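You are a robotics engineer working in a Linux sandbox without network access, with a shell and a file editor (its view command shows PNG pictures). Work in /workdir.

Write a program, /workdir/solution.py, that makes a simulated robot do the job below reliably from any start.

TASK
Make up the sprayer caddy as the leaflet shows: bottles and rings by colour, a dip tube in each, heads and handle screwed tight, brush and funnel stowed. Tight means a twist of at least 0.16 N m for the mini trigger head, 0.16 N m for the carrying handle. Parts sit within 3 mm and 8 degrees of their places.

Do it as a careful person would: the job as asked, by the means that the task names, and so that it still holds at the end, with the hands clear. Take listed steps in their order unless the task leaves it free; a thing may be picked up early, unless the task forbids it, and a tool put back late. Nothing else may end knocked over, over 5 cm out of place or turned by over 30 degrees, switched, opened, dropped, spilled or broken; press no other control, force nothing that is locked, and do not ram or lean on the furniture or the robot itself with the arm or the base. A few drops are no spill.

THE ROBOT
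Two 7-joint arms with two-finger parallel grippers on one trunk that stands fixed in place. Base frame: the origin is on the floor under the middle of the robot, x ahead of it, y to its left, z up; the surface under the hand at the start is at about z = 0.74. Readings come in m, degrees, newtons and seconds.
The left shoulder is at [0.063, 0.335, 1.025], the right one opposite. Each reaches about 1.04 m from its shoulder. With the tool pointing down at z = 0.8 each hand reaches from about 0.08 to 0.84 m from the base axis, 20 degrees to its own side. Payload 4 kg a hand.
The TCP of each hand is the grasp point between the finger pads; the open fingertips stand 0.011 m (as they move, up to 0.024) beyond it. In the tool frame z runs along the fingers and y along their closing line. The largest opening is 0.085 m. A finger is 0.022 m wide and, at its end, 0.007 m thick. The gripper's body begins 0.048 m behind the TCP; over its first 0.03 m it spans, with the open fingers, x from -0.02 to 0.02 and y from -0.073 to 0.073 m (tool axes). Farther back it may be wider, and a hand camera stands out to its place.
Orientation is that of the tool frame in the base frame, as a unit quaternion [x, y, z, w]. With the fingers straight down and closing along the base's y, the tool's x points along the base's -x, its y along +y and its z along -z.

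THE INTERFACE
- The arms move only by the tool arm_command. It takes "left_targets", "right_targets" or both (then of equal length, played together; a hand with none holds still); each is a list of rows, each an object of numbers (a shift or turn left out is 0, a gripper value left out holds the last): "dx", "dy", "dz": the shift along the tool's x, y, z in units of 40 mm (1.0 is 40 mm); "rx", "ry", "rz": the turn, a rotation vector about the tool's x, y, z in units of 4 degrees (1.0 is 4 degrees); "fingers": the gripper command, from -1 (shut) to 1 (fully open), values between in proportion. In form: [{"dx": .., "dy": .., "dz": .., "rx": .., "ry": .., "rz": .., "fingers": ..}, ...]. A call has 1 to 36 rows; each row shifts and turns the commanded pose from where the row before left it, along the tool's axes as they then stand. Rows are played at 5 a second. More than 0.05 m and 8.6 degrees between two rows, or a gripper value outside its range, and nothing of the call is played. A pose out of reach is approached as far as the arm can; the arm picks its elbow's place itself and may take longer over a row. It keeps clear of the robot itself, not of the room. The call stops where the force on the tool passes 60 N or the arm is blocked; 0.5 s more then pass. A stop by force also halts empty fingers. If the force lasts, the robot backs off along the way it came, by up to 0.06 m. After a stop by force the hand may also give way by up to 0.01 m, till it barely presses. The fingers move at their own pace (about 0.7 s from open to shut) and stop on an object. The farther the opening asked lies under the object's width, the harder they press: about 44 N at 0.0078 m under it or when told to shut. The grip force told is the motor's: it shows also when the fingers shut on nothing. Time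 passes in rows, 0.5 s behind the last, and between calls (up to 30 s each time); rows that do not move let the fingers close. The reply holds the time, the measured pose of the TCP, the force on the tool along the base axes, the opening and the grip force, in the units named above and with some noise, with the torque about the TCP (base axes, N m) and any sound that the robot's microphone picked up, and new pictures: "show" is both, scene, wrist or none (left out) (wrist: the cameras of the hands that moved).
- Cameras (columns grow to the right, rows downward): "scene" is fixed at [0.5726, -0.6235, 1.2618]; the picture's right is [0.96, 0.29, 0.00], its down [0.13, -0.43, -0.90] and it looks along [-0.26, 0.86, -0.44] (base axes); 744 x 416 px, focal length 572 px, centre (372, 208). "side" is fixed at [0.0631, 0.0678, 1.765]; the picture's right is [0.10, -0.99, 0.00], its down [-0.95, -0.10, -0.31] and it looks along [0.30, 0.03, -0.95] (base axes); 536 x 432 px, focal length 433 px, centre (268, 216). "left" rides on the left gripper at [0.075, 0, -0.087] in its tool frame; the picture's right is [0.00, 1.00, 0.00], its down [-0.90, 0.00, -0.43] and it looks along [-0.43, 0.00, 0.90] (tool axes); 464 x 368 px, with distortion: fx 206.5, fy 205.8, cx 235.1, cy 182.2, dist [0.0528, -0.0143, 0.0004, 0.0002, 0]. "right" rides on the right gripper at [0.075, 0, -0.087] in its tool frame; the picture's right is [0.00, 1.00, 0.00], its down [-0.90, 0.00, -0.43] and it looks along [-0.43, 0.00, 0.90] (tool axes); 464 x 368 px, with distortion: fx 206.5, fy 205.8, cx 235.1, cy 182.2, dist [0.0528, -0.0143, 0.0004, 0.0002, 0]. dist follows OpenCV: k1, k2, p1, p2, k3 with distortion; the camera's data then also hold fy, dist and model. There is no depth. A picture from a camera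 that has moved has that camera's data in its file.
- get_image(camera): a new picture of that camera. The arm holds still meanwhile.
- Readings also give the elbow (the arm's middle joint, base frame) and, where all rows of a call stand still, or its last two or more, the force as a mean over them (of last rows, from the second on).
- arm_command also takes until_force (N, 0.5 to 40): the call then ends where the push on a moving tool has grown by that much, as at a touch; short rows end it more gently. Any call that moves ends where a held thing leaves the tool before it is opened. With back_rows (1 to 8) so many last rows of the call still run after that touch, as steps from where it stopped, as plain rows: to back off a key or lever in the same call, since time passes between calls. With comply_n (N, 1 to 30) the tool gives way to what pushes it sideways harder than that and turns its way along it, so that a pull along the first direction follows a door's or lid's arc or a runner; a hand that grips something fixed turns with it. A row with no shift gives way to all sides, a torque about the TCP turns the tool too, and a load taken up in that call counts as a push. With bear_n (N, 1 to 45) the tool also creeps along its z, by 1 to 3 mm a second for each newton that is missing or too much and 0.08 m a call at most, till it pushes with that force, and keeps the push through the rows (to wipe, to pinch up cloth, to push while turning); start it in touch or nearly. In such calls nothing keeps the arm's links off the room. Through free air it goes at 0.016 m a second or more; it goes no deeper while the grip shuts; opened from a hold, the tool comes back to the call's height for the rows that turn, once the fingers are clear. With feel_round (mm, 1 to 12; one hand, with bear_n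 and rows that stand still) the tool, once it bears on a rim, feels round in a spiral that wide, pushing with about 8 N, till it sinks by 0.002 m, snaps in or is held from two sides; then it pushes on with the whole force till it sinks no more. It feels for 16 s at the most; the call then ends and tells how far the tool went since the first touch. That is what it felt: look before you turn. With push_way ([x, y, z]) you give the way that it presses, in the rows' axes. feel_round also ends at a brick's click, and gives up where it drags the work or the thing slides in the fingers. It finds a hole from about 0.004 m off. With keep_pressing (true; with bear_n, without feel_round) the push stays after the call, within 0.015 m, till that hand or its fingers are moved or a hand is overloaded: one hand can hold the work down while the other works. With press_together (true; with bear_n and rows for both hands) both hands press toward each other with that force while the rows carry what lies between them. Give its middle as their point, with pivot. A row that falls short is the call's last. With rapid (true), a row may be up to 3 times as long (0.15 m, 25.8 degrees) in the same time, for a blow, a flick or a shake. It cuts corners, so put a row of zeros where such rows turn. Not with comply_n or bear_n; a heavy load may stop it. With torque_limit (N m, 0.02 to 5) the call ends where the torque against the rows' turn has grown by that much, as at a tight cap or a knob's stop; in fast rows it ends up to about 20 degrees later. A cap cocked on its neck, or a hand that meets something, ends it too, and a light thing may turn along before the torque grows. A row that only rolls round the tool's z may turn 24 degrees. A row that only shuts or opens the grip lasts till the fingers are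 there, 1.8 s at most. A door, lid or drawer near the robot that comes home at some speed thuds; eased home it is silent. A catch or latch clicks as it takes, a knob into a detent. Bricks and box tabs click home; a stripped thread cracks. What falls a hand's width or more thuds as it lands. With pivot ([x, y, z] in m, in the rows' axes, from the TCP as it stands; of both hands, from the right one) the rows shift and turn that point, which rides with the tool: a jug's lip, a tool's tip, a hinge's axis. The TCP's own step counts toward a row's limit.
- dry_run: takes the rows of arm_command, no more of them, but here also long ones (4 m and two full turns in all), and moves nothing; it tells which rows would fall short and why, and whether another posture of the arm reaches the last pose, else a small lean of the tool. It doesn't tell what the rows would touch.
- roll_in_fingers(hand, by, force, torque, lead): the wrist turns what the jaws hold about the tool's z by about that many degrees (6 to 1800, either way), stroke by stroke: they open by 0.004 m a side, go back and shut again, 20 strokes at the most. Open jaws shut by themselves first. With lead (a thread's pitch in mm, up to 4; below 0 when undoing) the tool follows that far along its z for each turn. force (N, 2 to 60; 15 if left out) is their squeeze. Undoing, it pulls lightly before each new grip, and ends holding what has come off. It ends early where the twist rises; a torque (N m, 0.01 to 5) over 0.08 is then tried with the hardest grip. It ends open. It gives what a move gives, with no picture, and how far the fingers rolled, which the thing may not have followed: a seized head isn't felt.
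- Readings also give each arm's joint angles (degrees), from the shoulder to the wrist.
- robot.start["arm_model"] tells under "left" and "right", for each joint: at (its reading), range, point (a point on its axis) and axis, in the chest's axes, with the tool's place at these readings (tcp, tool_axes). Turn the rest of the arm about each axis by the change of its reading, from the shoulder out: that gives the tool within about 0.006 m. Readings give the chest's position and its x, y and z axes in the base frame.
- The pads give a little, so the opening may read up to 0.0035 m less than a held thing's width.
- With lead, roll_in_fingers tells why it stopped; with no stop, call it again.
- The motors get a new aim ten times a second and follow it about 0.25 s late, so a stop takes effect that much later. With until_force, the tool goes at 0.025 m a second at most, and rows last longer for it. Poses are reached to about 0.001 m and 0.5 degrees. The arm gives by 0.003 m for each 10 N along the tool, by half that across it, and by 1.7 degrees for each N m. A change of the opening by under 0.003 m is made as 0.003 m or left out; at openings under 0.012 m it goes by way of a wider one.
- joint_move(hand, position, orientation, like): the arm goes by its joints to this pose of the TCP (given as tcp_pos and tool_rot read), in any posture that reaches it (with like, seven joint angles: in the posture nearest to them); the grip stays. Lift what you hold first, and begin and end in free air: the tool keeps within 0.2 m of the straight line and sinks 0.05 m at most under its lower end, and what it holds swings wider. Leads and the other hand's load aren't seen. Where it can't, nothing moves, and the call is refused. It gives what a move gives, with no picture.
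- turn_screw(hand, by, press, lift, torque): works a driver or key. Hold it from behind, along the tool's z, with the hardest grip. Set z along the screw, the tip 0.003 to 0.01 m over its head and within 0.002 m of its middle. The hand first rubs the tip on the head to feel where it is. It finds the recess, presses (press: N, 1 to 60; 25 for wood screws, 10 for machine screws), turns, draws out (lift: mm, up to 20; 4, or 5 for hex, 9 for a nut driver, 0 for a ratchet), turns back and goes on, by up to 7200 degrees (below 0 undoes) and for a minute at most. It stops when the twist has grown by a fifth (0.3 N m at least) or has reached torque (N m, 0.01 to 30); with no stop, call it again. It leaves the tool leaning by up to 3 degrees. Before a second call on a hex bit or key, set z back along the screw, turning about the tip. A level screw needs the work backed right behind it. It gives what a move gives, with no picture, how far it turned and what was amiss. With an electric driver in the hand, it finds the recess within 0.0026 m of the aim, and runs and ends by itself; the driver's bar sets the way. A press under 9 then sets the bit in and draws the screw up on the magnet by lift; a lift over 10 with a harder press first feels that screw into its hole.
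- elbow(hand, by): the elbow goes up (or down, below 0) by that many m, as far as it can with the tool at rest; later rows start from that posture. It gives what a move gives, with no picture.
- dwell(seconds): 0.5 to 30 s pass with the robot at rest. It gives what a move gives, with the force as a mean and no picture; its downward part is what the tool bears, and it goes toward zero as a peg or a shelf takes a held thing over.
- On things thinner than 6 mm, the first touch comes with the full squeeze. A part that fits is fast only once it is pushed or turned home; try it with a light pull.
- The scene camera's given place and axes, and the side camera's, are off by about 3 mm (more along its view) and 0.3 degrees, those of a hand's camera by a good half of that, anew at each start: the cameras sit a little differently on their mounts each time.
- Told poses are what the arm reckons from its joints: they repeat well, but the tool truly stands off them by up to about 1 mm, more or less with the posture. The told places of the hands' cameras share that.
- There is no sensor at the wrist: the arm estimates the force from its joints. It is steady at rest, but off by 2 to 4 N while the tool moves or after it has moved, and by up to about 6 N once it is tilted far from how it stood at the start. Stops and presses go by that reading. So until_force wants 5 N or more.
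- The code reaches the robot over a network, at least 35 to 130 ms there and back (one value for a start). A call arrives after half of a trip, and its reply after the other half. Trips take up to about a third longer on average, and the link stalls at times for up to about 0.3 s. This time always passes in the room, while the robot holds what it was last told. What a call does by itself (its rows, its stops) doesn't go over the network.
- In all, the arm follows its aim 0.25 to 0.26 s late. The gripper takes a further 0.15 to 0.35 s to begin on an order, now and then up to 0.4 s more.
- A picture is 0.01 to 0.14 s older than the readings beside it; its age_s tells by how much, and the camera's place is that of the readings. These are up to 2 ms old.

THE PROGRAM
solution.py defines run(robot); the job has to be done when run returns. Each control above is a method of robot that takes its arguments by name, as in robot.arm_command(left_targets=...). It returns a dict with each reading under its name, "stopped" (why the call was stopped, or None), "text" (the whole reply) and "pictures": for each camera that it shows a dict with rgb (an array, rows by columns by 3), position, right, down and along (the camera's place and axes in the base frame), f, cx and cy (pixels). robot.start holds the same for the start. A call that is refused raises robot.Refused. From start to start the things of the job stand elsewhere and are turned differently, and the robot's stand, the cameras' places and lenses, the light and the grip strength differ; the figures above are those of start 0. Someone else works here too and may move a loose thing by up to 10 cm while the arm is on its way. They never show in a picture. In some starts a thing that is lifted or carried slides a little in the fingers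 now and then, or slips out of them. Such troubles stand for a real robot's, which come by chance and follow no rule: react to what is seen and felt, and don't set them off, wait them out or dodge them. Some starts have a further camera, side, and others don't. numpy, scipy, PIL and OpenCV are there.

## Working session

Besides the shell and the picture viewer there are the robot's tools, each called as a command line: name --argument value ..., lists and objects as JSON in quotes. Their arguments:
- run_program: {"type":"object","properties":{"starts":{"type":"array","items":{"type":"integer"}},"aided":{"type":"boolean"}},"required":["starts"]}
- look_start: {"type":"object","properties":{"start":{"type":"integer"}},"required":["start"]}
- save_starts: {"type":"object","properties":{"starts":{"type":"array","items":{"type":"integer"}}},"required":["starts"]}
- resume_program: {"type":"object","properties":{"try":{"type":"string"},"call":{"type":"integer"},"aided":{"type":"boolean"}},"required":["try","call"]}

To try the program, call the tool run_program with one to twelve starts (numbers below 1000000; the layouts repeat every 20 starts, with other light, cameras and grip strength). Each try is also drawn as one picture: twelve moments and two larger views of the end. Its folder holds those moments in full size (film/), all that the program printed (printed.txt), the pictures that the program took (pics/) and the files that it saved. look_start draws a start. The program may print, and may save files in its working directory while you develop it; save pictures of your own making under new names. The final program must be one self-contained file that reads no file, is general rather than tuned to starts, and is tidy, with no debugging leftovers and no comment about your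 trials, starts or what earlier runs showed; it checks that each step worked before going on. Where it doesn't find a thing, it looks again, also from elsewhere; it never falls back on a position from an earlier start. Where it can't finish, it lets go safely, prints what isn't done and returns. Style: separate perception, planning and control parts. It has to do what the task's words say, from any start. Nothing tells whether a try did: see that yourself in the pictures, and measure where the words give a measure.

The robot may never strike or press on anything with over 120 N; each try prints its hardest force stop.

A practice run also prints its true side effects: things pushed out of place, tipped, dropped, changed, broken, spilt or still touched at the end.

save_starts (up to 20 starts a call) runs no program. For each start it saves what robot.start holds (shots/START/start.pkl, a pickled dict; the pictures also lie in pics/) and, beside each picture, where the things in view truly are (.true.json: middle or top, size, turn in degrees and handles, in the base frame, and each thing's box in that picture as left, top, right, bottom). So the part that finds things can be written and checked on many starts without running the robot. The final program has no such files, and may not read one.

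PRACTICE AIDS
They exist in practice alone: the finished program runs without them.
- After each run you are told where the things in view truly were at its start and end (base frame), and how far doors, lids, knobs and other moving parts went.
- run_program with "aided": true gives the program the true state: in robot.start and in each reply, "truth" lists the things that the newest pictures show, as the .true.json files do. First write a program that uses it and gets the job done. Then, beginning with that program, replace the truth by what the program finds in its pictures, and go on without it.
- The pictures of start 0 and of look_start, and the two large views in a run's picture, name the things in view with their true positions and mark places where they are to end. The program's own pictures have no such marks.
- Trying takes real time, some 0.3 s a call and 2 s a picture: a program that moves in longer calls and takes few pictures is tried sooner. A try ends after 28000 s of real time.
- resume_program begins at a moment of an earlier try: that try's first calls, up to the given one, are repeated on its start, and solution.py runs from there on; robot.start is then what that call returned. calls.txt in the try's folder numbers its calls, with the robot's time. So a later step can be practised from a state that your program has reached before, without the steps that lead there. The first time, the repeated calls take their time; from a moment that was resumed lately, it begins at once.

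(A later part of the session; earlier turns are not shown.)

```bash
cd /workdir; cat src/b2_parts.py src/d_arm.py
```

```text
POCKETS = dict(green=(50, -50), yellow=(-50, -50), red=(50, 50), blue=(-50, 50))     # in the caddy, mm
BRUSH_HOLE, FUNNEL_HOLE = (0, 66), (0, -64)
PEGS = (-94.5, -31.5, 31.5, 94.5)                                                     # along the peg board, mm
RACK_PLACES = dict(funnel=[(0, 0, 8)], brush=[(50, 0, 8)], tube=[(x, 0, 10) for x in (90, 126, 162, 198)])


def disc(radius, height, tone=None, at=(0, 0)):
    return Solid(lathe((radius, height - 0.1), (radius, height + 0.1)) + [*at, 0], tone)


def caddy_shape(_):
    top = (34.8, 35.0)
    marks = [disc(6.4, 34.9, "dark", BRUSH_HOLE), disc(5, 34.9, "dark", FUNNEL_HOLE)]
    for colour, (x, y) in POCKETS.items():
        marks += [Solid(box((x - 21.7, x + 21.7), (y - 21.7, y + 21.7), top), "dark"),
                  Solid(box(np.sign(x) * np.array([75, 84.1]), (y - 20, y + 20), top), colour),
                  Solid(box((x - 20, x + 20), np.sign(y) * np.array([75, 84.1]), top), colour)]
    return Shape([Solid(slab(88, 88, 12, 0, 34.9)), Solid(lathe((3.8, 35), (3.8, 50), sides=12))], marks, 9)


def bottle_shape(colour):
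    body = np.vstack([slab(19.5, 19.5, 4.5, 0), slab(21, 21, 5, 1.5, 72), lathe((15.3, 77.6))])
    return Shape([Solid(body, "milky"), Solid(lathe((9.7, 77.6), (9.7, 101)), "milky")],
                 [Solid(slab(21.15, 21.15, 5, 35, 66), colour), disc(7.5, 101)], 8)


def ring_shape(colour):
    return Shape([Solid(lathe((16.5, 0), (16.5, 9), sides=32), colour)], [disc(10.5, 0), disc(10.5, 9)], 3.5)


def tube_shape(_):
    return Shape([Solid(lathe((6, 86), (5.8, 97), (5, 98)), "white"), Solid(lathe((10, 84.6), (10, 86)), "white"),
                  Solid(lathe((5.4, 66), (6.2, 72), (6.2, 84.6)), "white"),
                  Solid(lathe((2.1, 10), (2.1, 66), sides=12), "white"),
                  Solid(lathe((2.8, 0), (4.3, 3), (4.3, 10), sides=16), "blue")], spacing=3.5)


def brush_shape(_):
    return Shape([Solid(lathe((5.9, 0), (5.9, 64)), "teal"), Solid(lathe((7.5, 64), (7.5, 100)))],
                 [disc(7.3, 100, "white")], 4.5)


def funnel_shape(_):
    return Shape([Solid(lathe((4.2, 0), (4.3, 32.4), sides=16), "orange"),
                  Solid(lathe((4.3, 32.4), (22, 54.7), (22, 64), sides=32), "orange")], [disc(20.6, 64, "orange")])


def head_shape(_):
    """The collar's opening is at the origin; the nozzle points along x."""
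    body = mirrored((-10.4, 6.5, 28.6), (-12.3, 6.5, 36.8), (-5.3, 6.5, 43.1), (24.5, 6.1, 41.5), (24.5, 6.1, 36.4),
                    (11.5, 6.5, 30))
    nozzle = lathe((5.2, 25), (5.2, 33.5), (4.2, 34.5), sides=16)[:, ::-1] + [0, 0, 38.6]
    trigger = mirrored((17.7, 4.6, 28.2), (24.1, 4.6, 31.5), (30, 4.6, 9.3), (26.4, 4.6, 9.3))
    return Shape([Solid(lathe((13.5, 0), (13.5, 13)), "white"), Solid(lathe((12.1, 13), (12.1, 25.5)), "white"),
                  Solid(rounded(body, 2.7), "white"), Solid(nozzle, "black"), Solid(trigger, "black")],
                 [disc(10.5, 0)], 4.5)


def handle_shape(_):
    """The foot is at the origin; the bar lies along x."""
    return Shape([Solid(lathe((19, 0), (19, 5), sides=32), "black"), Solid(lathe((9.5, 5), (7, 30)), "black"),
                  Solid(lathe((7, 30), (7, 134)), "black"),
                  Solid(rounded(box((-27.8, 27.8), (-3.9, 3.9), (137, 145.8)), 4.2), "black")], [disc(4.5, 0)], 6)


def rack_shape(_):
    wide = (-25, 25)
    blocks = [box((-26.5, 222), (-35, 35), (0, 8)), box((-26.5, 69.5), wide, (8, 30.5)),
              box((69.5, 222), wide, (85, 94.6)), box((69.5, 77), wide, (8, 85)), box((214.5, 222), wide, (8, 85))]
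    return Shape([Solid(block, "wood") for block in blocks], spacing=14)


def board_shape(_):
    pegs = [Solid(lathe((8.7, 10), (8.7, 20), sides=16) + [x, 0, 0], "wood") for x in PEGS]
    return Shape([Solid(box((-119.5, 119.5), (-25, 25), (0, 10)), "wood")] + pegs, spacing=10)


def leaflet_shape(_):
    """The middle of the lower edge is at the origin; the card leans back along x."""
    def patch(corners, proud, tone):
        flat = np.array([(depth, across, up) for across, up in corners for depth in (-proud, 2)], float)
        return Solid(flat @ turn(Y, 27).T + [0, 0, 2], tone)

    prints = [[(-94, 12), (-163, 12), (-163, 81), (-94, 81)], [(39, 28), (18, 84), (-8, 86), (-33, 50), (-12, 12)],
              [(169, 205), (143, 244), (88, 231), (114, 186)]]
    return Shape([patch(itertools.product((-200, 200), (0, 298)), 0, "pale")],
                 [patch(corners, 0.2, "print") for corners in prints], 20)


@dataclass(frozen=True)
class Kind:
    build: callable
    turns: int          # how many turns about its z axis leave it looking the same; 0 for a round thing
    ups: tuple          # its own directions that point up in the ways it comes to rest


KINDS = dict(
    caddy=Kind(caddy_shape, 1, (Z,)),
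    rack=Kind(rack_shape, 1, (Z,)),
    board=Kind(board_shape, 2, (Z,)),
    leaflet=Kind(leaflet_shape, 1, (Z,)),
    bottle=Kind(bottle_shape, 4, (Z, X)),
    ring=Kind(ring_shape, 0, (Z,)),
    tube=Kind(tube_shape, 0, (unit([1, 0, 0.07]),)),
    brush=Kind(brush_shape, 0, (unit([1, 0, 0.025]), Z, -Z)),
    funnel=Kind(funnel_shape, 0, (Z, unit([1, 0, 0.32]), -Z, unit([1, 0, 0.8]), unit([1, 0, 2]))),
    handle=Kind(handle_shape, 2, (unit([0, 1, -0.08]), Z)),
    head=Kind(head_shape, 1, (Z, unit([0, 1, -0.1]), unit([0, -1, -0.1]), *spread_directions(28))))


@lru_cache(maxsize=None)
def shape_of(kind, colour=None):
    return KINDS[kind].build(colour)


def make(kind, place, colour=None):
    return Thing(kind, shape_of(kind, colour), place, colour)


@dataclass(frozen=True)
class Fit:
    """How a kind of part goes into its place."""
    height: float           # of its origin over that of the bottle or caddy, when it has been set in
    depth: float            # how far it goes in from the mouth
    thread: float = 0.0     # how much farther a thread draws it down


FITS = dict(bottle=Fit(6 * MM, 29 * MM), ring=Fit(78 * MM, 23 * MM), tube=Fit(16.6 * MM, 84.5 * MM),
            head=Fit(96 * MM, 19 * MM, 6 * MM), handle=Fit(43 * MM, 7 * MM, 8 * MM),
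            funnel=Fit(5 * MM, 30 * MM), brush=Fit(6 * MM, 29 * MM))


@dataclass(eq=False)
class Slot:
    """A place in the made-up caddy."""
    kind: str
    pocket: str = None
    part: Thing = None      # what has been put there
    done: bool = False

    @property
    def fit(self):
        return FITS[self.kind]

    @property
    def colour(self):
        return self.pocket if self.kind in ("bottle", "ring") else None

    @property
    def spot(self):
        return np.array(POCKETS.get(self.pocket) or dict(brush=BRUSH_HOLE, funnel=FUNNEL_HOLE).get(self.kind, (0, 0))) * MM

    @property
    def name(self):
        return f"{self.kind} at the {self.pocket} pocket" if self.pocket else self.kind


# The hand, in its tool frame.

WIDEST = 0.085
CAMERA = pose([0.075, 0, -0.0874], turn(Y, -25.45) @ turn(Z, 90))


def fingertip(opening):
    """How far the fingertips stand beyond the TCP; they swing forward as the fingers close."""
    return np.sqrt(0.0575 ** 2 - (opening / 2 - 0.0057) ** 2) - 0.033


@lru_cache(maxsize=8)
def pads_shape(opening):
    """The finger ends as the hand's own camera sees them."""
    tip, inner = fingertip(opening) / MM, opening / MM / 2 + 0.8
    arc = [(6.2 + 5.2 * np.cos(a), tip - 5.2 + 5.2 * np.sin(a)) for a in np.radians([0, 30, 60, 90])]
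    outline = [(side * x, z) for side in (1, -1) for x, z in [(11.4, tip - 37.8)] + arc]
    rubber, plate = (np.array([(x, inner + y, z) for x, z in outline for y in ys]) for ys in ((0, 0.9), (0.9, 6)))
    back = np.array([(x, inner + y, tip - z) for x in (-8.2, 8.2) for y, z in ((6, 7), (12.1, 11), (12.1, 37.8), (6, 37.8))])
    return Shape([Solid(points * [1, side, 1], tone) for side in (1, -1)
                  for points, tone in ((rubber, "dark"), (plate, None), (back, "dark"))])


@lru_cache(maxsize=24)
def hand_shape(opening, whole=True):
    """Fingers, links and palm; the whole hand also has the camera, its fittings and the wrist."""
    tip, inner = fingertip(opening) / MM, opening / MM / 2
    crank = 0.8 * (1 - opening / WIDEST)
    knee = (30.6 + 31.5 * np.cos(crank) + 4.1 * np.sin(crank), -83.5 + 31.5 * np.sin(crank) - 4.1 * np.cos(crank))

    def link(start, end, radius, half):
        return np.vstack([lathe((radius, -half), (radius, half), sides=8)[:, [2, 0, 1]] + [0, *joint]
                          for joint in (start, end)])

    knuckle, heel = (inner + 8, tip - 44.5), (inner + 25.5, tip - 51)
    finger = [box((-11, 11), (inner, inner + 7.2), (tip - 37.5, tip)),
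              np.vstack([box((-8, 8), [inner + 7.2], (tip - 44, tip - 6.5)), box((-8, 8), [inner + 13], (tip - 44, tip - 11))]),
              link(knuckle, heel, 7, 13.5), link(heel, knee, 7, 7), link((30.6, -83.5), knee, 8, 8),
              link((13.2, -77.5), knuckle, 6, 19.5)]
    blocks = [points * [1, side, 1] for points in finger for side in (1, -1)]
    blocks.append(np.vstack([box((-18, 18), (-20, 20), [-48]), box((-30, 30), (-42, 42), (-75, -100))]))
    if whole:
        blocks += [lathe((41, -100), (47, -160), (47, -290), sides=12), box((-57, -30), (-16, 16), (-83, -127)),
                   mirrored((66, 14, -92), (84, 14, -83), (98, 14, -110), (81, 14, -121), (40, 8, -125)),
                   box((40, 92), (-46, 46), (-150, -185))]
    return Shape([Solid(points, "black") for points in blocks])


# ======================================================================================
# Planning: the arms
# ======================================================================================

class Arm:
    """Kinematics of one arm. Joint angles are in degrees; all methods take batches."""

    # Working range of the joints: elbow up and wrist unflipped, so that postures connect smoothly.
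    LOW = np.array([-150.0, -40.0, -100.0, 14.0, -155.0, 14.0, -166.0])
    HIGH = np.array([150.0, 95.0, 100.0, 141.0, 155.0, 112.0, 166.0])
    GIRTH = 0.065       # radius of the links

    def __init__(self, model, start):
        chest = pose(start["chest position"], np.array(start["chest axes"]).T)
        self.zero = np.array(model["at"])
        self.points = carry(chest, model["point"])
        self.axes = unit(np.array(model["axis"]) @ chest[:3, :3].T)
        self.tool = chest @ pose(model["tcp"], orthonormal(np.array(model["tool_axes"]).T))
        self.skews = np.array([np.cross(np.eye(3), axis) for axis in self.axes])
        self.shoulder = self.points[1]
        self.upper_arm = np.linalg.norm(self.points[3] - self.points[1])
        self.forearm = np.linalg.norm(self.points[5] - self.points[3])
        self.wrist_to_tcp = np.linalg.norm(self.tool[:3, 3] - self.points[5])

    def forward(self, q):
        """Tool poses, joint points and joint axes."""
        angles = np.radians(np.atleast_2d(q) - self.zero)
        n = len(angles)
        R, t = np.tile(np.eye(3), (n, 1, 1)), np.zeros((n, 3))
        points, axes = np.empty((n, 7, 3)), np.empty((n, 7, 3))
        sin, cos = np.sin(angles)[..., None, None], np.cos(angles)[..., None, None]
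        for j, skew in enumerate(self.skews):
            points[:, j], axes[:, j] = R @ self.points[j] + t, R @ self.axes[j]
            R = R @ (np.eye(3) + sin[:, j] * skew + (1 - cos[:, j]) * (skew @ skew))
            t = points[:, j] - R @ self.points[j]
        T = np.tile(np.eye(4), (n, 1, 1))
        T[:, :3, :3], T[:, :3, 3] = R @ self.tool[:3, :3], R @ self.tool[:3, 3] + t
        return T, points, axes

    def _linearise(self, q, goals):
        T, points, axes = self.forward(q)
        spin = Rotation.from_matrix(goals[:, :3, :3] @ T[:, :3, :3].transpose(0, 2, 1)).as_rotvec()
        error = np.hstack([goals[:, :3, 3] - T[:, :3, 3], 0.3 * spin])
        J = np.concatenate([np.cross(axes, T[:, None, :3, 3] - points), 0.3 * axes], axis=2)
        inverse = J @ np.linalg.inv(J.transpose(0, 2, 1) @ J + 1e-4 * np.eye(6))
        return error, J, inverse

    def _first_guess(self, goals):
        wrist = goals[:, :3, 3] - self.wrist_to_tcp * goals[:, :3, 2] - self.shoulder
        a, b = self.upper_arm, self.forearm
        span = np.clip(np.linalg.norm(wrist, axis=1), 0.2, 0.995 * (a + b))
        q = np.zeros((len(goals), 7))
        q[:, 0] = np.sign(self.axes[0, 2]) * np.degrees(np.arctan2(wrist[:, 1], wrist[:, 0]))
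        q[:, 1] = angle_between(wrist, Z) - np.degrees(np.arccos((a * a + span ** 2 - b * b) / (2 * a * span)))
        q[:, 3] = 180 - np.degrees(np.arccos((a * a + b * b - span ** 2) / (2 * a * b)))
        q[:, 5] = 60
        for joint, column in ((4, 2), (5, 2), (6, 0)):
            T, _, axes = self.forward(q)
            axis, have, want = axes[:, joint], T[:, :3, column], goals[:, :3, column]
            along = np.sum(have * axis, 1) * np.sum(want * axis, 1)
            q[:, joint] += np.degrees(np.arctan2(np.sum(np.cross(have, want) * axis, 1),
                                                 np.sum(have * want, 1) - along))
        return q

    def solve(self, goals):
        """A relaxed posture for each goal and its margin to the working range (negative: out of reach)."""
        goals = np.asarray(goals).reshape(-1, 4, 4)
        q = self._first_guess(goals)
        for step in range(16):
            error, J, inverse = self._linearise(q, goals)
            relax = np.zeros_like(q)
            if step < 13:
                relax[:, 2] = -0.15 * q[:, 2]
                relax += 1.2 * (np.maximum(self.LOW + 20 - q, 0) - np.maximum(q - self.HIGH + 20, 0))
                relax[:, 6] = 0
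                relax = np.radians(np.clip(relax, -20, 20))
            wanted = error - np.einsum("nji,nj->ni", J, relax)
            q = q + np.clip(np.degrees(relax + np.einsum("nji,ni->nj", inverse, wanted)), -25, 25)
        q = wrap(q)
        missed = np.linalg.norm(self._linearise(q, goals)[0], axis=1) > 1 * MM
        return q, np.where(missed, -99.0, self.margin(q))

    def follow(self, q, path):
        """The postures that least joint motion gives along a path of tool poses; None if it falls short."""
        postures, q = [], np.array([q], float)
        for goal in path:
            for _ in range(3):
                error, _, inverse = self._linearise(q, goal[None])
                q = q + np.degrees(inverse[0] @ error[0])
            if np.linalg.norm(error) > 4 * MM:
                return None
            postures.append(q[0])
        return np.array(postures)

    def margin(self, q):
        return np.minimum(q - self.LOW, self.HIGH - q).min(axis=-1)

    def balls(self, q):
        """Centres of the balls that stand for the upper arm and the forearm."""
        joints = self.forward(q)[1][:, [1, 3, 5]]
        shares = np.linspace(0.2, 1, 5)[:, None]
        return (joints[:, :-1, None] * (1 - shares) + joints[:, 1:, None] * shares).reshape(len(joints), -1, 3)
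```

```bash
cd /workdir; cat src/e1_space.py src/e2_grasps.py
```

```text
# ======================================================================================
# Planning: free space and routes through it
# ======================================================================================

HANDS = ("left", "right")
OTHER = dict(left="right", right="left")
FAR = 0.02              # more room than this makes no difference
FACING = turn(Z, 180) @ DOWN     # fingers down, with the last joint in the middle of its range
PARKED = dict(left=pose([0.33, 0.35, 1.12], FACING), right=pose([0.34, -0.33, 1.08], FACING))


def whole_hand(opening):
    return hand_shape(round(opening, 3))


def advanced(T, distance):
    """The tool pose moved along its own fingers."""
    return shifted(T, distance * T[:3, 2])


def line(A, B, step=0.045, degrees=8.0):
    """Poses from just after A up to B, no farther apart than the given steps."""
    count = int(max(1, np.ceil(gap(A, B) / step), np.ceil(turn_between(A, B) / degrees)))
    return [blend(A, B, (k + 1) / count) for k in range(count)]


def sideways(A, B):
    """How far a hand's outer parts swing between two poses, not counting straight up and down."""
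    return np.linalg.norm(A[:2, 3] - B[:2, 3]) + 0.1 * np.radians(turn_between(A, B)) + 0.1 * abs(A[2, 3] - B[2, 3])


def separation(shape, T, things, limit=FAR):
    """How near a shape comes to the things; negative where it enters one."""
    if things:
        back = invert(T)
        distances = shape.distance(carry(back, [thing.centre for thing in things]))
        for distance, thing in zip(distances, things):
            if distance < thing.shape.radius + limit and limit > 0:
                relative = back @ thing.pose
                limit = shape.nearest(carry(relative, thing.shape.probes), limit)
                limit = thing.shape.nearest(carry(invert(relative), shape.probes), limit)
    return limit


@dataclass
class Posture:
    """How an arm stands, and what its hand holds."""
    joints: np.ndarray
    tool: np.ndarray
    opening: float
    load: Thing = None

    def bodies(self):
        """The hand and its load as things in the base frame."""
        hand = Thing("gripper", whole_hand(self.opening), self.tool)
        return [hand] + ([self.load.at(self.tool @ self.load.pose)] if self.load else [])


class Space:
    """The room as one arm meets it: table, wall, the robot's stand, things and the other arm."""

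    STAND = 0.13        # the hands stay ahead of this x

    def __init__(self, arm, things, wall, other_arm, other):
        self.arm, self.wall = arm, wall
        self.things = list(things) + other.bodies()
        self.balls = other_arm.balls(other.joints)[0]

    def bounds(self, shape, poses):
        """For each pose, the room to the table, the wall and the stand."""
        corners = shape.corners @ poses[..., :3, :3].swapaxes(-1, -2) + poses[..., None, :3, 3]
        return np.minimum(corners - [self.STAND, -np.inf, TABLE], [np.inf, self.wall - 4 * MM, np.inf] - corners).min(axis=(-1, -2))

    def room(self, shape, T, also=()):
        to_arm = shape.distance(carry(invert(T), self.balls)).min() - Arm.GIRTH
        return separation(shape, T, self.things + list(also), min(FAR, self.bounds(shape, T), to_arm))

    def elbow_room(self, q):
        """For each posture, how near the arm's links come to anything."""
        balls = self.arm.balls(q)
        room = np.minimum(self.wall - balls[..., 1], balls[..., 2] - TABLE)
        room = np.minimum(room, np.linalg.norm(balls[:, :, None] - self.balls, axis=3).min(axis=2) - Arm.GIRTH)
        for thing in self.things:
            near = np.linalg.norm(balls - thing.centre, axis=2) < thing.shape.radius + Arm.GIRTH + FAR
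            room[near] = np.minimum(room[near], thing.shape.distance(carry(invert(thing.pose), balls[near])))
        return room.min(axis=1) - Arm.GIRTH

    def carrying(self, T, opening, load):
        """The room round a hand and its load."""
        room = self.room(whole_hand(opening), T)
        return min(room, self.room(load.shape, T @ load.pose)) if load else room


@dataclass
class Leg:
    """A stretch of a route: tool poses to be passed in rows or, with joints, one move by the joints."""
    poses: list
    joints: np.ndarray = None


class Router:
    """Finds a way for a hand, with what it holds, from where it is to a goal."""

    MARGIN = 0.015

    def __init__(self, space, start, goal):
        self.space, self.arm, self.start, self.goal = space, space.arm, start, goal
        self.relaxed = self.arm.solve(goal)[0][0]
        self.ends = [(T, self._room(T)) for T in (start.tool, goal)]
        self.least_elbow_room = min(0.012, space.elbow_room([start.joints, self.relaxed]).min() - 2 * MM)
        self.least_margin = min(0, self.arm.margin(start.joints) - 1)

    def _room(self, T):
        return self.space.carrying(T, self.start.opening, self.start.load)

    def _clear(self, poses, postures):
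        if (postures is None or self.arm.margin(postures).min() < self.least_margin
                or self.space.elbow_room(postures).min() < self.least_elbow_room):
            return False
        for T in poses[::2] + poses[1::2]:
            needed = min([self.MARGIN] + [0.7 * room - 1.5 * MM + 0.15 * sideways(T, end) for end, room in self.ends])
            if self._room(T) < needed:
                return False
        return True

    def _by_rows(self, q, A, B):
        poses = line(A, B, 0.015, 6)
        postures = self.arm.follow(q, poses)
        return (Leg(line(A, B)), postures[-1]) if self._clear(poses, postures) else None

    def _by_joints(self, q, A, B):
        (end,), (margin,) = self.arm.solve(B)
        postures = np.linspace(q, end, 3 + int(max(np.abs(end - q).max() / 5, gap(A, B) / 0.02)))[1:]
        poses = list(self.arm.forward(postures)[0])
        sinks = min(T[2, 3] for T in poses) < min(A[2, 3], B[2, 3]) - 0.04
        if margin < 0 or sinks or not self._clear(poses, postures):
            return None
        return Leg(poses[:-1] + [B], end), end

    def _through(self, waypoints):
        """Straight up, across and straight down; the crossing goes by the joints where rows would twist the arm."""
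        legs, q, stops = [], self.start.joints, [self.start.tool, *waypoints, self.goal]
        for k, (A, B) in enumerate(zip(stops, stops[1:])):
            crossing = 0 < k < len(stops) - 2
            if gap(A, B) < 1e-6 and turn_between(A, B) < 1e-3 and not crossing:
                continue
            found = self._by_rows(q, A, B)
            if crossing and (found is None or np.abs(found[1] - self.arm.solve(B)[0][0]).max() > 22):
                found = self._by_joints(q, A, B) if min(self._room(A), self._room(B)) >= self.MARGIN else None
            if found is None:
                return None
            legs.append(found[0])
            q = found[1]
        return legs

    def _raised(self, T, height):
        """The pose lifted until hand and load are above the height, and drawn in if that is out of reach."""
        lowest = min(carry(body.pose, body.shape.corners)[:, 2].min()
                     for body in Posture(None, T, self.start.opening, self.start.load).bodies())
        rise = max(0.0, height - lowest)
        inward = unit(([0.42, self.arm.shoulder[1] / 2, 0] - T[:3, 3]) * [1, 1, 0])
        options = np.array([shifted(T, rise * Z + pull * inward) for pull in (0, 0.03, 0.06, 0.1, 0.15)])
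        good = (self.arm.solve(options)[1] > 2) & (self.space.bounds(whole_hand(self.start.opening), options) > self.MARGIN)
        return options[np.argmax(good)]

    def find(self):
        """The legs of a route, or None."""
        A, B = self.start.tool, self.goal
        for height in (0.0, 0.87, 0.91, 0.95, 1.0):
            legs = self._through([self._raised(A, height), self._raised(B, height)] if height else [A, B])
            if legs:
                return legs
        random = np.random.default_rng(0)
        for _ in range(24):
            height = random.uniform(0.88, 1.02)
            ends = self._raised(A, height), self._raised(B, height)
            share = random.uniform(0, 1)
            halfway = self.arm.forward((1 - share) * self.start.joints + share * self.relaxed)[0][0]
            place = [0.42, self.arm.shoulder[1] / 2, 1.08] + random.uniform(-1, 1, 3) * [0.08, 0.12, 0.06]
            legs = self._through([ends[0], pose(place, halfway[:3, :3]), ends[1]])
            if legs:
                return legs
        return None
# ======================================================================================
# Planning: grasps
# ======================================================================================

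@dataclass(eq=False)
class Grasp:
    tool: np.ndarray    # the tool's pose in the part's frame
    width: float
    cost: float
    final: bool         # whether the part can be fitted with it


def pinches(width, edge, tilts, sides=(0,), end=1, overlap=6.0, offset=0.0, cost=0.0, final=False):
    """Grasps across a part's z axis, given in millimetres.

    The fingers come from the top (end 1) or the bottom (end -1), lean by the tilt, and reach as far as the edge.
    Coming from the side, they pass the axis by the overlap. The offset moves them along their closing line.
    """
    grasps = []
    for tilt, side, flip in itertools.product(tilts, sides, (1, -1)):
        radial, closing = turn(Z, side).T[:2]
        sin, cos = np.sin(np.radians(tilt)), np.cos(np.radians(tilt))
        approach, across = sin * radial - end * cos * Z, cos * radial + end * sin * Z
        corner = np.interp(tilt, [0, 15, 45, 70, 90], [-11, -5, 0, overlap / 2, overlap]) * radial + edge * Z
        tcp = (corner + 11 * across + offset * closing) * MM - fingertip(width * MM) * approach
        axes = np.array([np.cross(flip * closing, approach), flip * closing, approach]).T
        grasps.append(Grasp(pose(tcp, axes), width * MM, cost + (tilt / 100 if final else 0), final))
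    return grasps


def shows_end(shape, grasp):
    """How much the hand's own camera sees of the end of the part that goes in first."""
    end = shape.corners[shape.corners[:, 2] < shape.low[2] + 4 * MM]
    in_tool = carry(invert(grasp.tool), end)
    in_camera = carry(invert(CAMERA), in_tool)
    seen = np.abs(in_camera[:, 1]) < 0.8 * in_camera[:, 2]
    seen &= ~hand_shape(round(grasp.width, 3), False).hides(CAMERA[:3, 3], in_tool)
    return (seen & ~shape.hides(carry(grasp.tool, CAMERA[:3, 3]), end)).mean()


@lru_cache(maxsize=None)
def grasps_of(kind):
    around = range(0, 360, 30)
    if kind == "bottle":
        grasps = (pinches(42, 48, (0, 15, 30, 45), final=True)
                  + pinches(19.4, 84, (0, 15, 30), sides=(0, 30, 60), cost=0.6, final=True)
                  + pinches(42, 8, (70, 90), overlap=10, cost=0.2) + pinches(42, 30, (70, 90), overlap=10, end=-1, cost=0.2))
    elif kind == "ring":
        grasps = pinches(33, 1.8, (0, 10, 20, 30, 45), final=True)
    elif kind == "tube":
        grasps = (pinches(12, 87.5, (0, 12, 24, 36), final=True) + pinches(12, 87.5, (60, 90), overlap=4, cost=0.3)
                  + pinches(12.4, 78, (60, 90), end=-1, overlap=4, cost=0.3) + pinches(4.2, 25, (90,), overlap=2, cost=0.5))
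    elif kind == "brush":
        grasps = (pinches(14.7, 80, (0, 15, 30, 45, 60), final=True) + pinches(14.7, 88, (30, 45, 60), cost=0.3, final=True)
                  + pinches(11.8, 10, (70, 90), overlap=4, cost=0.2) + pinches(11.8, 45, (45, 70), end=-1, overlap=4, cost=0.2))
    elif kind == "funnel":
        grasps = (pinches(44, 55, (0, 20, 40, 60), final=True) + pinches(4.6, 56, (0,), offset=19.7, cost=0.3, final=True)
                  + pinches(44, 55, (90,), overlap=8, cost=0.2) + pinches(8.6, 26, (45, 70, 90), end=-1, overlap=4, cost=0.3)
                  + pinches(44, 68, (45, 70), end=-1, cost=0.4))
    elif kind == "handle":
        grasps = pinches(16.2, 131, (0,), final=True) + pinches(16.2, 131, (25, 45), sides=(0, 180), cost=0.3)
        for edge in (40, 65, 90):
            grasps += pinches(14, edge, (50, 70, 90), around, cost=abs(edge - 65) / 200)
            grasps += pinches(14, edge + 22, (50, 70), around, end=-1, cost=abs(edge - 65) / 200)
    else:
        grasps = (pinches(18.4, 29, (0,), final=True)
                  + pinches(18.4, 29, (25, 45, 70, 90), sides=(0, 180), overlap=10, cost=0.4)
                  + pinches(27, 8, (45, 70, 90), range(0, 360, 15), end=-1, overlap=7, cost=0.25)
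                  + pinches(27, 14, (0, 25, 45, 70, 90), range(0, 360, 15), end=-1, overlap=7)
                  + pinches(27, 1, (45, 70), around, overlap=7, cost=0.3))
    shape = shape_of(kind, "red")
    part = [Thing(kind, shape, np.eye(4))]
    grasps = [grasp for grasp in grasps if grasp.width < 5 * MM and kind == "funnel"
              or separation(whole_hand(grasp.width + 0.008), grasp.tool, part) > 1 * MM]
    shown = {grasp: shows_end(shape, grasp) for grasp in grasps if grasp.final}
    for grasp, share in shown.items():
        grasp.cost += 0.7 * ramp(share / max(shown.values()), 0.65, 0.1)
    return grasps


def spins(turns, count=24):
    """The turns about the z axis that a symmetry allows."""
    count = turns or count
    return np.array([pose(rotation=turn(Z, 360 * k / count)) for k in range(count)])


# ======================================================================================
# Planning: bringing a part from where it is to where it belongs
# ======================================================================================

BACK_OFF = 0.045        # how far from a grasp the open hand stands before it goes in
HOVER = 0.006           # how far over its slot's mouth a part is lined up
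TIGHTENING = dict(left=1, right=-1)     # the way the last joint goes while it tightens a thread
MEETING_POINTS = np.array([[0.46, 0.03, 1.01], [0.52, 0.0, 1.03], [0.44, -0.04, 1.04]])


@dataclass(eq=False)
class Stop:
    """A hand at a resting part, to take it or to leave it there."""
    hand: str
    grasp: Grasp
    place: np.ndarray           # the part's pose
    cost: float
    opening: float = None       # of the hand while it comes or goes empty
    rise: float = None          # the part moves straight up or down by this much
    way: np.ndarray = None      # and above that, by this vector from or to the open

    @property
    def tool(self):
        return self.place @ self.grasp.tool


@dataclass(eq=False)
class Meeting:
    """One hand passing a part to the other."""
    taker: str
    grasp: Grasp                # the taker's
    place: np.ndarray           # the part's pose
    cost: float


class Planner:
    """Chooses hands and grasps for one part. Of a whole plan only the first step is returned."""

    HANDOVER_COST = 1.2

    def __init__(self, arms, things, wall, joints, part, least_room=1.5 * MM):
        self.arms, self.part, self.joints, self.least_room = arms, part, joints, least_room
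        self.things, self.wall = [thing for thing in things if thing is not part and not thing.hand], wall
        self.grasps = grasps_of(part.kind)
        self.spaces = {}
        for hand, other in OTHER.items():
            parked = Posture(arms[other].solve(PARKED[other])[0][0], PARKED[other], WIDEST)
            self.spaces[hand] = Space(arms[hand], self.things, wall, arms[other], parked)

    def lift_needed(self):
        """How far the part must rise to be free of what it rests in."""
        heights = np.arange(0.012, 0.13, 0.004)
        free = (h for h in heights if separation(self.part.shape, shifted(self.part.pose, h * Z), self.things) > 4 * MM)
        return next(free, heights[-1]) + 4 * MM

    def complete(self, stop, rise, ways):
        """Checks the stop for room and works out how the hand comes and goes; False if there is too little."""
        space, grasp, tool = self.spaces[stop.hand], stop.grasp, stop.tool
        rooms = []
        for play in (0.007, 0.004):
            shape = whole_hand(grasp.width + 2 * play)
            room = space.room(shape, tool)
            if room > self.least_room:
                room = min([room] + [space.room(shape, advanced(tool, -BACK_OFF * k / 3)) for k in (1, 2, 3)])
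            rooms.append((min(room, 3 * MM) + play / 4, room, grasp.width + 2 * play))
        _, room, stop.opening = max(rooms)
        if room < self.least_room:
            return False
        room = min([room] + [space.room(whole_hand(grasp.width), T) for T in line(tool, shifted(tool, rise * Z), 0.015)])
        load, above = self.part.at(invert(grasp.tool)), shifted(tool, rise * Z)
        for way in ways if room > self.least_room else ():
            way_room = min(space.carrying(T, grasp.width, load) for T in line(above, shifted(above, way), 0.01))
            if way_room > self.least_room and (way[2] == 0.02 or space.arm.solve(shifted(above, way))[1][0] > 1):
                stop.rise, stop.way = rise, way
                stop.cost += 0.6 * ramp(min(room, way_room), 5 * MM, 0) + 0.15 * (stop.opening < grasp.width + 0.01)
                return True
        return False

    def stops(self, nodes, places, rise, ways, preference=None):
        """For each (hand, grasp) that can work at one of the places, its best stop."""
        found = {}
        for hand in HANDS:
            arm, space = self.arms[hand], self.spaces[hand]
            options = [Stop(hand, grasp, place, grasp.cost) for owner, grasp in nodes if owner == hand for place in places]
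            options = [stop for stop in options if stop.tool[2, 2] < 0.1
                       and space.bounds(whole_hand(stop.grasp.width + 0.008), stop.tool) > self.least_room]
            if not options:
                continue
            tools = np.array([[stop.tool, advanced(stop.tool, -BACK_OFF), shifted(stop.tool, (rise + 0.02) * Z)] for stop in options])
            q, margins = arm.solve(tools)
            elbow_room = space.elbow_room(q).reshape(-1, 3).min(axis=1)
            q, margins = q.reshape(-1, 3, 7), margins.reshape(-1, 3).min(axis=1)
            good = (margins > 1) & (elbow_room > 0.012) & (np.ptp(q, axis=1).max(axis=1) < 60)
            costs = 0.4 * ramp(margins, 14, 0) + 0.2 * (1 + tools[:, 0, 2, 2]) + 0.3 * ramp(elbow_room, 0.035, 0.012)
            costs += preference(hand, q[:, 0]) if preference else np.abs(q[:, 0, 6] - self.joints[hand][6]) / 1200
            for k in np.flatnonzero(good)[np.argsort(costs[good])]:
                stop, node = options[k], (hand, options[k].grasp)
                stop.cost += costs[k]
                rivals = found.get(node, [])
                if len(rivals) < 3 and all(stop.cost < rival.cost - 0.1 for rival in rivals) and self.complete(stop, rise, ways):
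                    found[node] = rivals + [stop]
        return {node: min(stops, key=lambda stop: stop.cost) for node, stops in found.items()}

    def picks(self, nodes):
        return self.stops(nodes, self.part.pose @ spins(KINDS[self.part.kind].turns), self.lift_needed(), [0.02 * Z])

    def fittings(self, slot, seat, nodes):
        """The stops at which the part can go into its slot."""
        kind = self.part.kind
        ways = [0.02 * Z]
        if kind in ("funnel", "brush"):
            outward = seat[:3, 1] * np.sign(slot.spot[1])
            ways = [0.07 * Z, 0.07 * outward + 0.01 * Z]
        seats = seat @ spins(4 if kind == "bottle" else 0)
        preference = (lambda hand, q: 0.3 * np.abs(q[:, 6] + 130 * TIGHTENING[hand]) / 300) if slot.fit.thread else None
        return self.stops([node for node in nodes if node[1].final], seats, slot.fit.depth + HOVER, ways, preference)

    @lru_cache(maxsize=None)
    def side_by_side(self, held, grasp):
        """The ways in which a second hand can take its grasp while the first has the part, roomiest first."""
        found = []
        for spin in spins(KINDS[self.part.kind].turns, 12):
            tool = spin @ grasp.tool
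            if angle_between(tool[:3, 2], held.tool[:3, 2]) < 60:
                continue
            giver, taker = (whole_hand(g.width + 0.014) for g in (held, grasp))
            room = FAR
            for giver_back, taker_back in ((0, 0), (0, 0.02), (0.02, 0), (0, BACK_OFF), (BACK_OFF, 0)):
                other = Thing("gripper", giver, advanced(held.tool, -giver_back))
                room = separation(taker, advanced(tool, -taker_back), [other], room)
            if room > 4 * MM:
                found.append((0.5 * ramp(room, 0.012, 0.004), Grasp(tool, grasp.width, grasp.cost, grasp.final)))
        return sorted(found, key=lambda entry: entry[0])

    @lru_cache(maxsize=None)
    def meeting(self, giver, held, grasp):
        """Where in the air the other hand can take the part over with the grasp; None if nowhere."""
        taker, best = OTHER[giver], None
        for tightness, turned_grasp in self.side_by_side(held, grasp)[:4]:
            tools = {giver: held.tool, taker: turned_grasp.tool}
            across = unit(tools["right"][:3, 2] - tools["left"][:3, 2])
            middle = (held.tool[:3, 3] + turned_grasp.tool[:3, 3]) / 2
            turns = [turn(Z, yaw) @ turn(X, lean) @ turn(Y, roll) @ swing(across, Y)
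                     for yaw in (0, -25, 25) for lean in (0, -20, 20) for roll in range(0, 360, 20)]
            places = np.array([pose(point - R @ middle, R) for R in turns for point in MEETING_POINTS
                               if max((R @ tool[:3, 2])[2] for tool in tools.values()) < 0.1]).reshape(-1, 4, 4)
            if not len(places):
                continue
            costs, postures = np.full(len(places), tightness), {}
            for hand, tool in tools.items():
                postures[hand], margins = self.arms[hand].solve(places @ tool)
                costs += 0.3 * ramp(margins, 30, 8) + 0.15 * (1 + (places @ tool)[:, 2, 2]) + 99 * (margins < 8)
                costs += np.abs(postures[hand][:, 6] - self.joints[hand][6]) / 2000
            for k in np.argsort(costs)[:12]:
                if costs[k] < (best.cost if best else 9) and self._can_meet(places[k], tools, postures, k, held, grasp):
                    best = Meeting(taker, turned_grasp, places[k], costs[k])
                    break
        return best

    def _can_meet(self, place, tools, postures, k, held, grasp):
        for hand, other in OTHER.items():
            tool, arm = place @ tools[hand], self.arms[hand]
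            space = Space(arm, self.things, self.wall, self.arms[other], Posture(postures[other][k], PARKED[other] + 9, 0.0))
            shape = whole_hand(max(held.width, grasp.width) + 0.014)
            q, margins = arm.solve([tool, advanced(tool, -BACK_OFF - 0.02)])
            if margins.min() < 4 or space.elbow_room(q).min() < FAR or space.room(shape, tool) < FAR:
                return False
            if space.room(shape, advanced(tool, -BACK_OFF - 0.02)) < FAR:
                return False
        return separation(self.part.shape, place, self.things) >= FAR

    def plan(self, slot, seat, held=None):
        """The first step towards the slot for a resting part, or for one that is held with a grasp."""
        nodes = list(itertools.product(HANDS, self.grasps))
        if held:
            node = self.part.hand, held
            return self.first_step({node: Stop(*node, None, 0.0)}, self.fittings(slot, seat, nodes + [node]))
        ends = self.fittings(slot, seat, nodes)
        starts = self.picks(list(ends))
        if min((starts[node].cost + ends[node].cost for node in starts), default=np.inf) > self.HANDOVER_COST + 0.3:
            starts |= self.picks([node for node in nodes if node not in ends])
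        return self.first_step(starts, ends)

    def first_step(self, starts, ends):
        """The cheapest way from a start to an end, both given by (hand, grasp), with up to two handovers.

        Returns its cost, its start, and the handover or, without one, the end that comes next.
        """
        best = min(((starts[node].cost + ends[node].cost, starts[node], ends[node]) for node in starts if node in ends),
                   key=lambda plan: plan[0], default=(np.inf, None, None))
        pairs = sorted(itertools.product(starts.values(), ends.values()), key=lambda pair: pair[0].cost + pair[1].cost)
        for start, end in [pair for pair in pairs if pair[0].hand != pair[1].hand][:80]:
            cost = start.cost + end.cost + self.HANDOVER_COST
            meeting = self.meeting(start.hand, start.grasp, end.grasp) if cost < best[0] - 0.3 else None
            if meeting and cost + meeting.cost < best[0]:
                best = cost + meeting.cost, start, meeting
        chains = [(start.cost + middle.cost + end.cost + 2 * self.HANDOVER_COST, start, middle, end)
                  for start, end in [pair for pair in pairs if pair[0].hand == pair[1].hand][:8] for middle in self.grasps]
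        for cost, start, middle, end in sorted(chains, key=lambda chain: chain[0])[:400]:
            if cost < best[0] - 0.8 and self.side_by_side(middle, end.grasp) and self.side_by_side(start.grasp, middle):
                second = self.meeting(OTHER[start.hand], middle, end.grasp)
                meeting = second and self.meeting(start.hand, start.grasp, middle)
                if meeting and cost + meeting.cost + second.cost < best[0]:
                    best = cost + meeting.cost + second.cost, start, meeting
        return best
```

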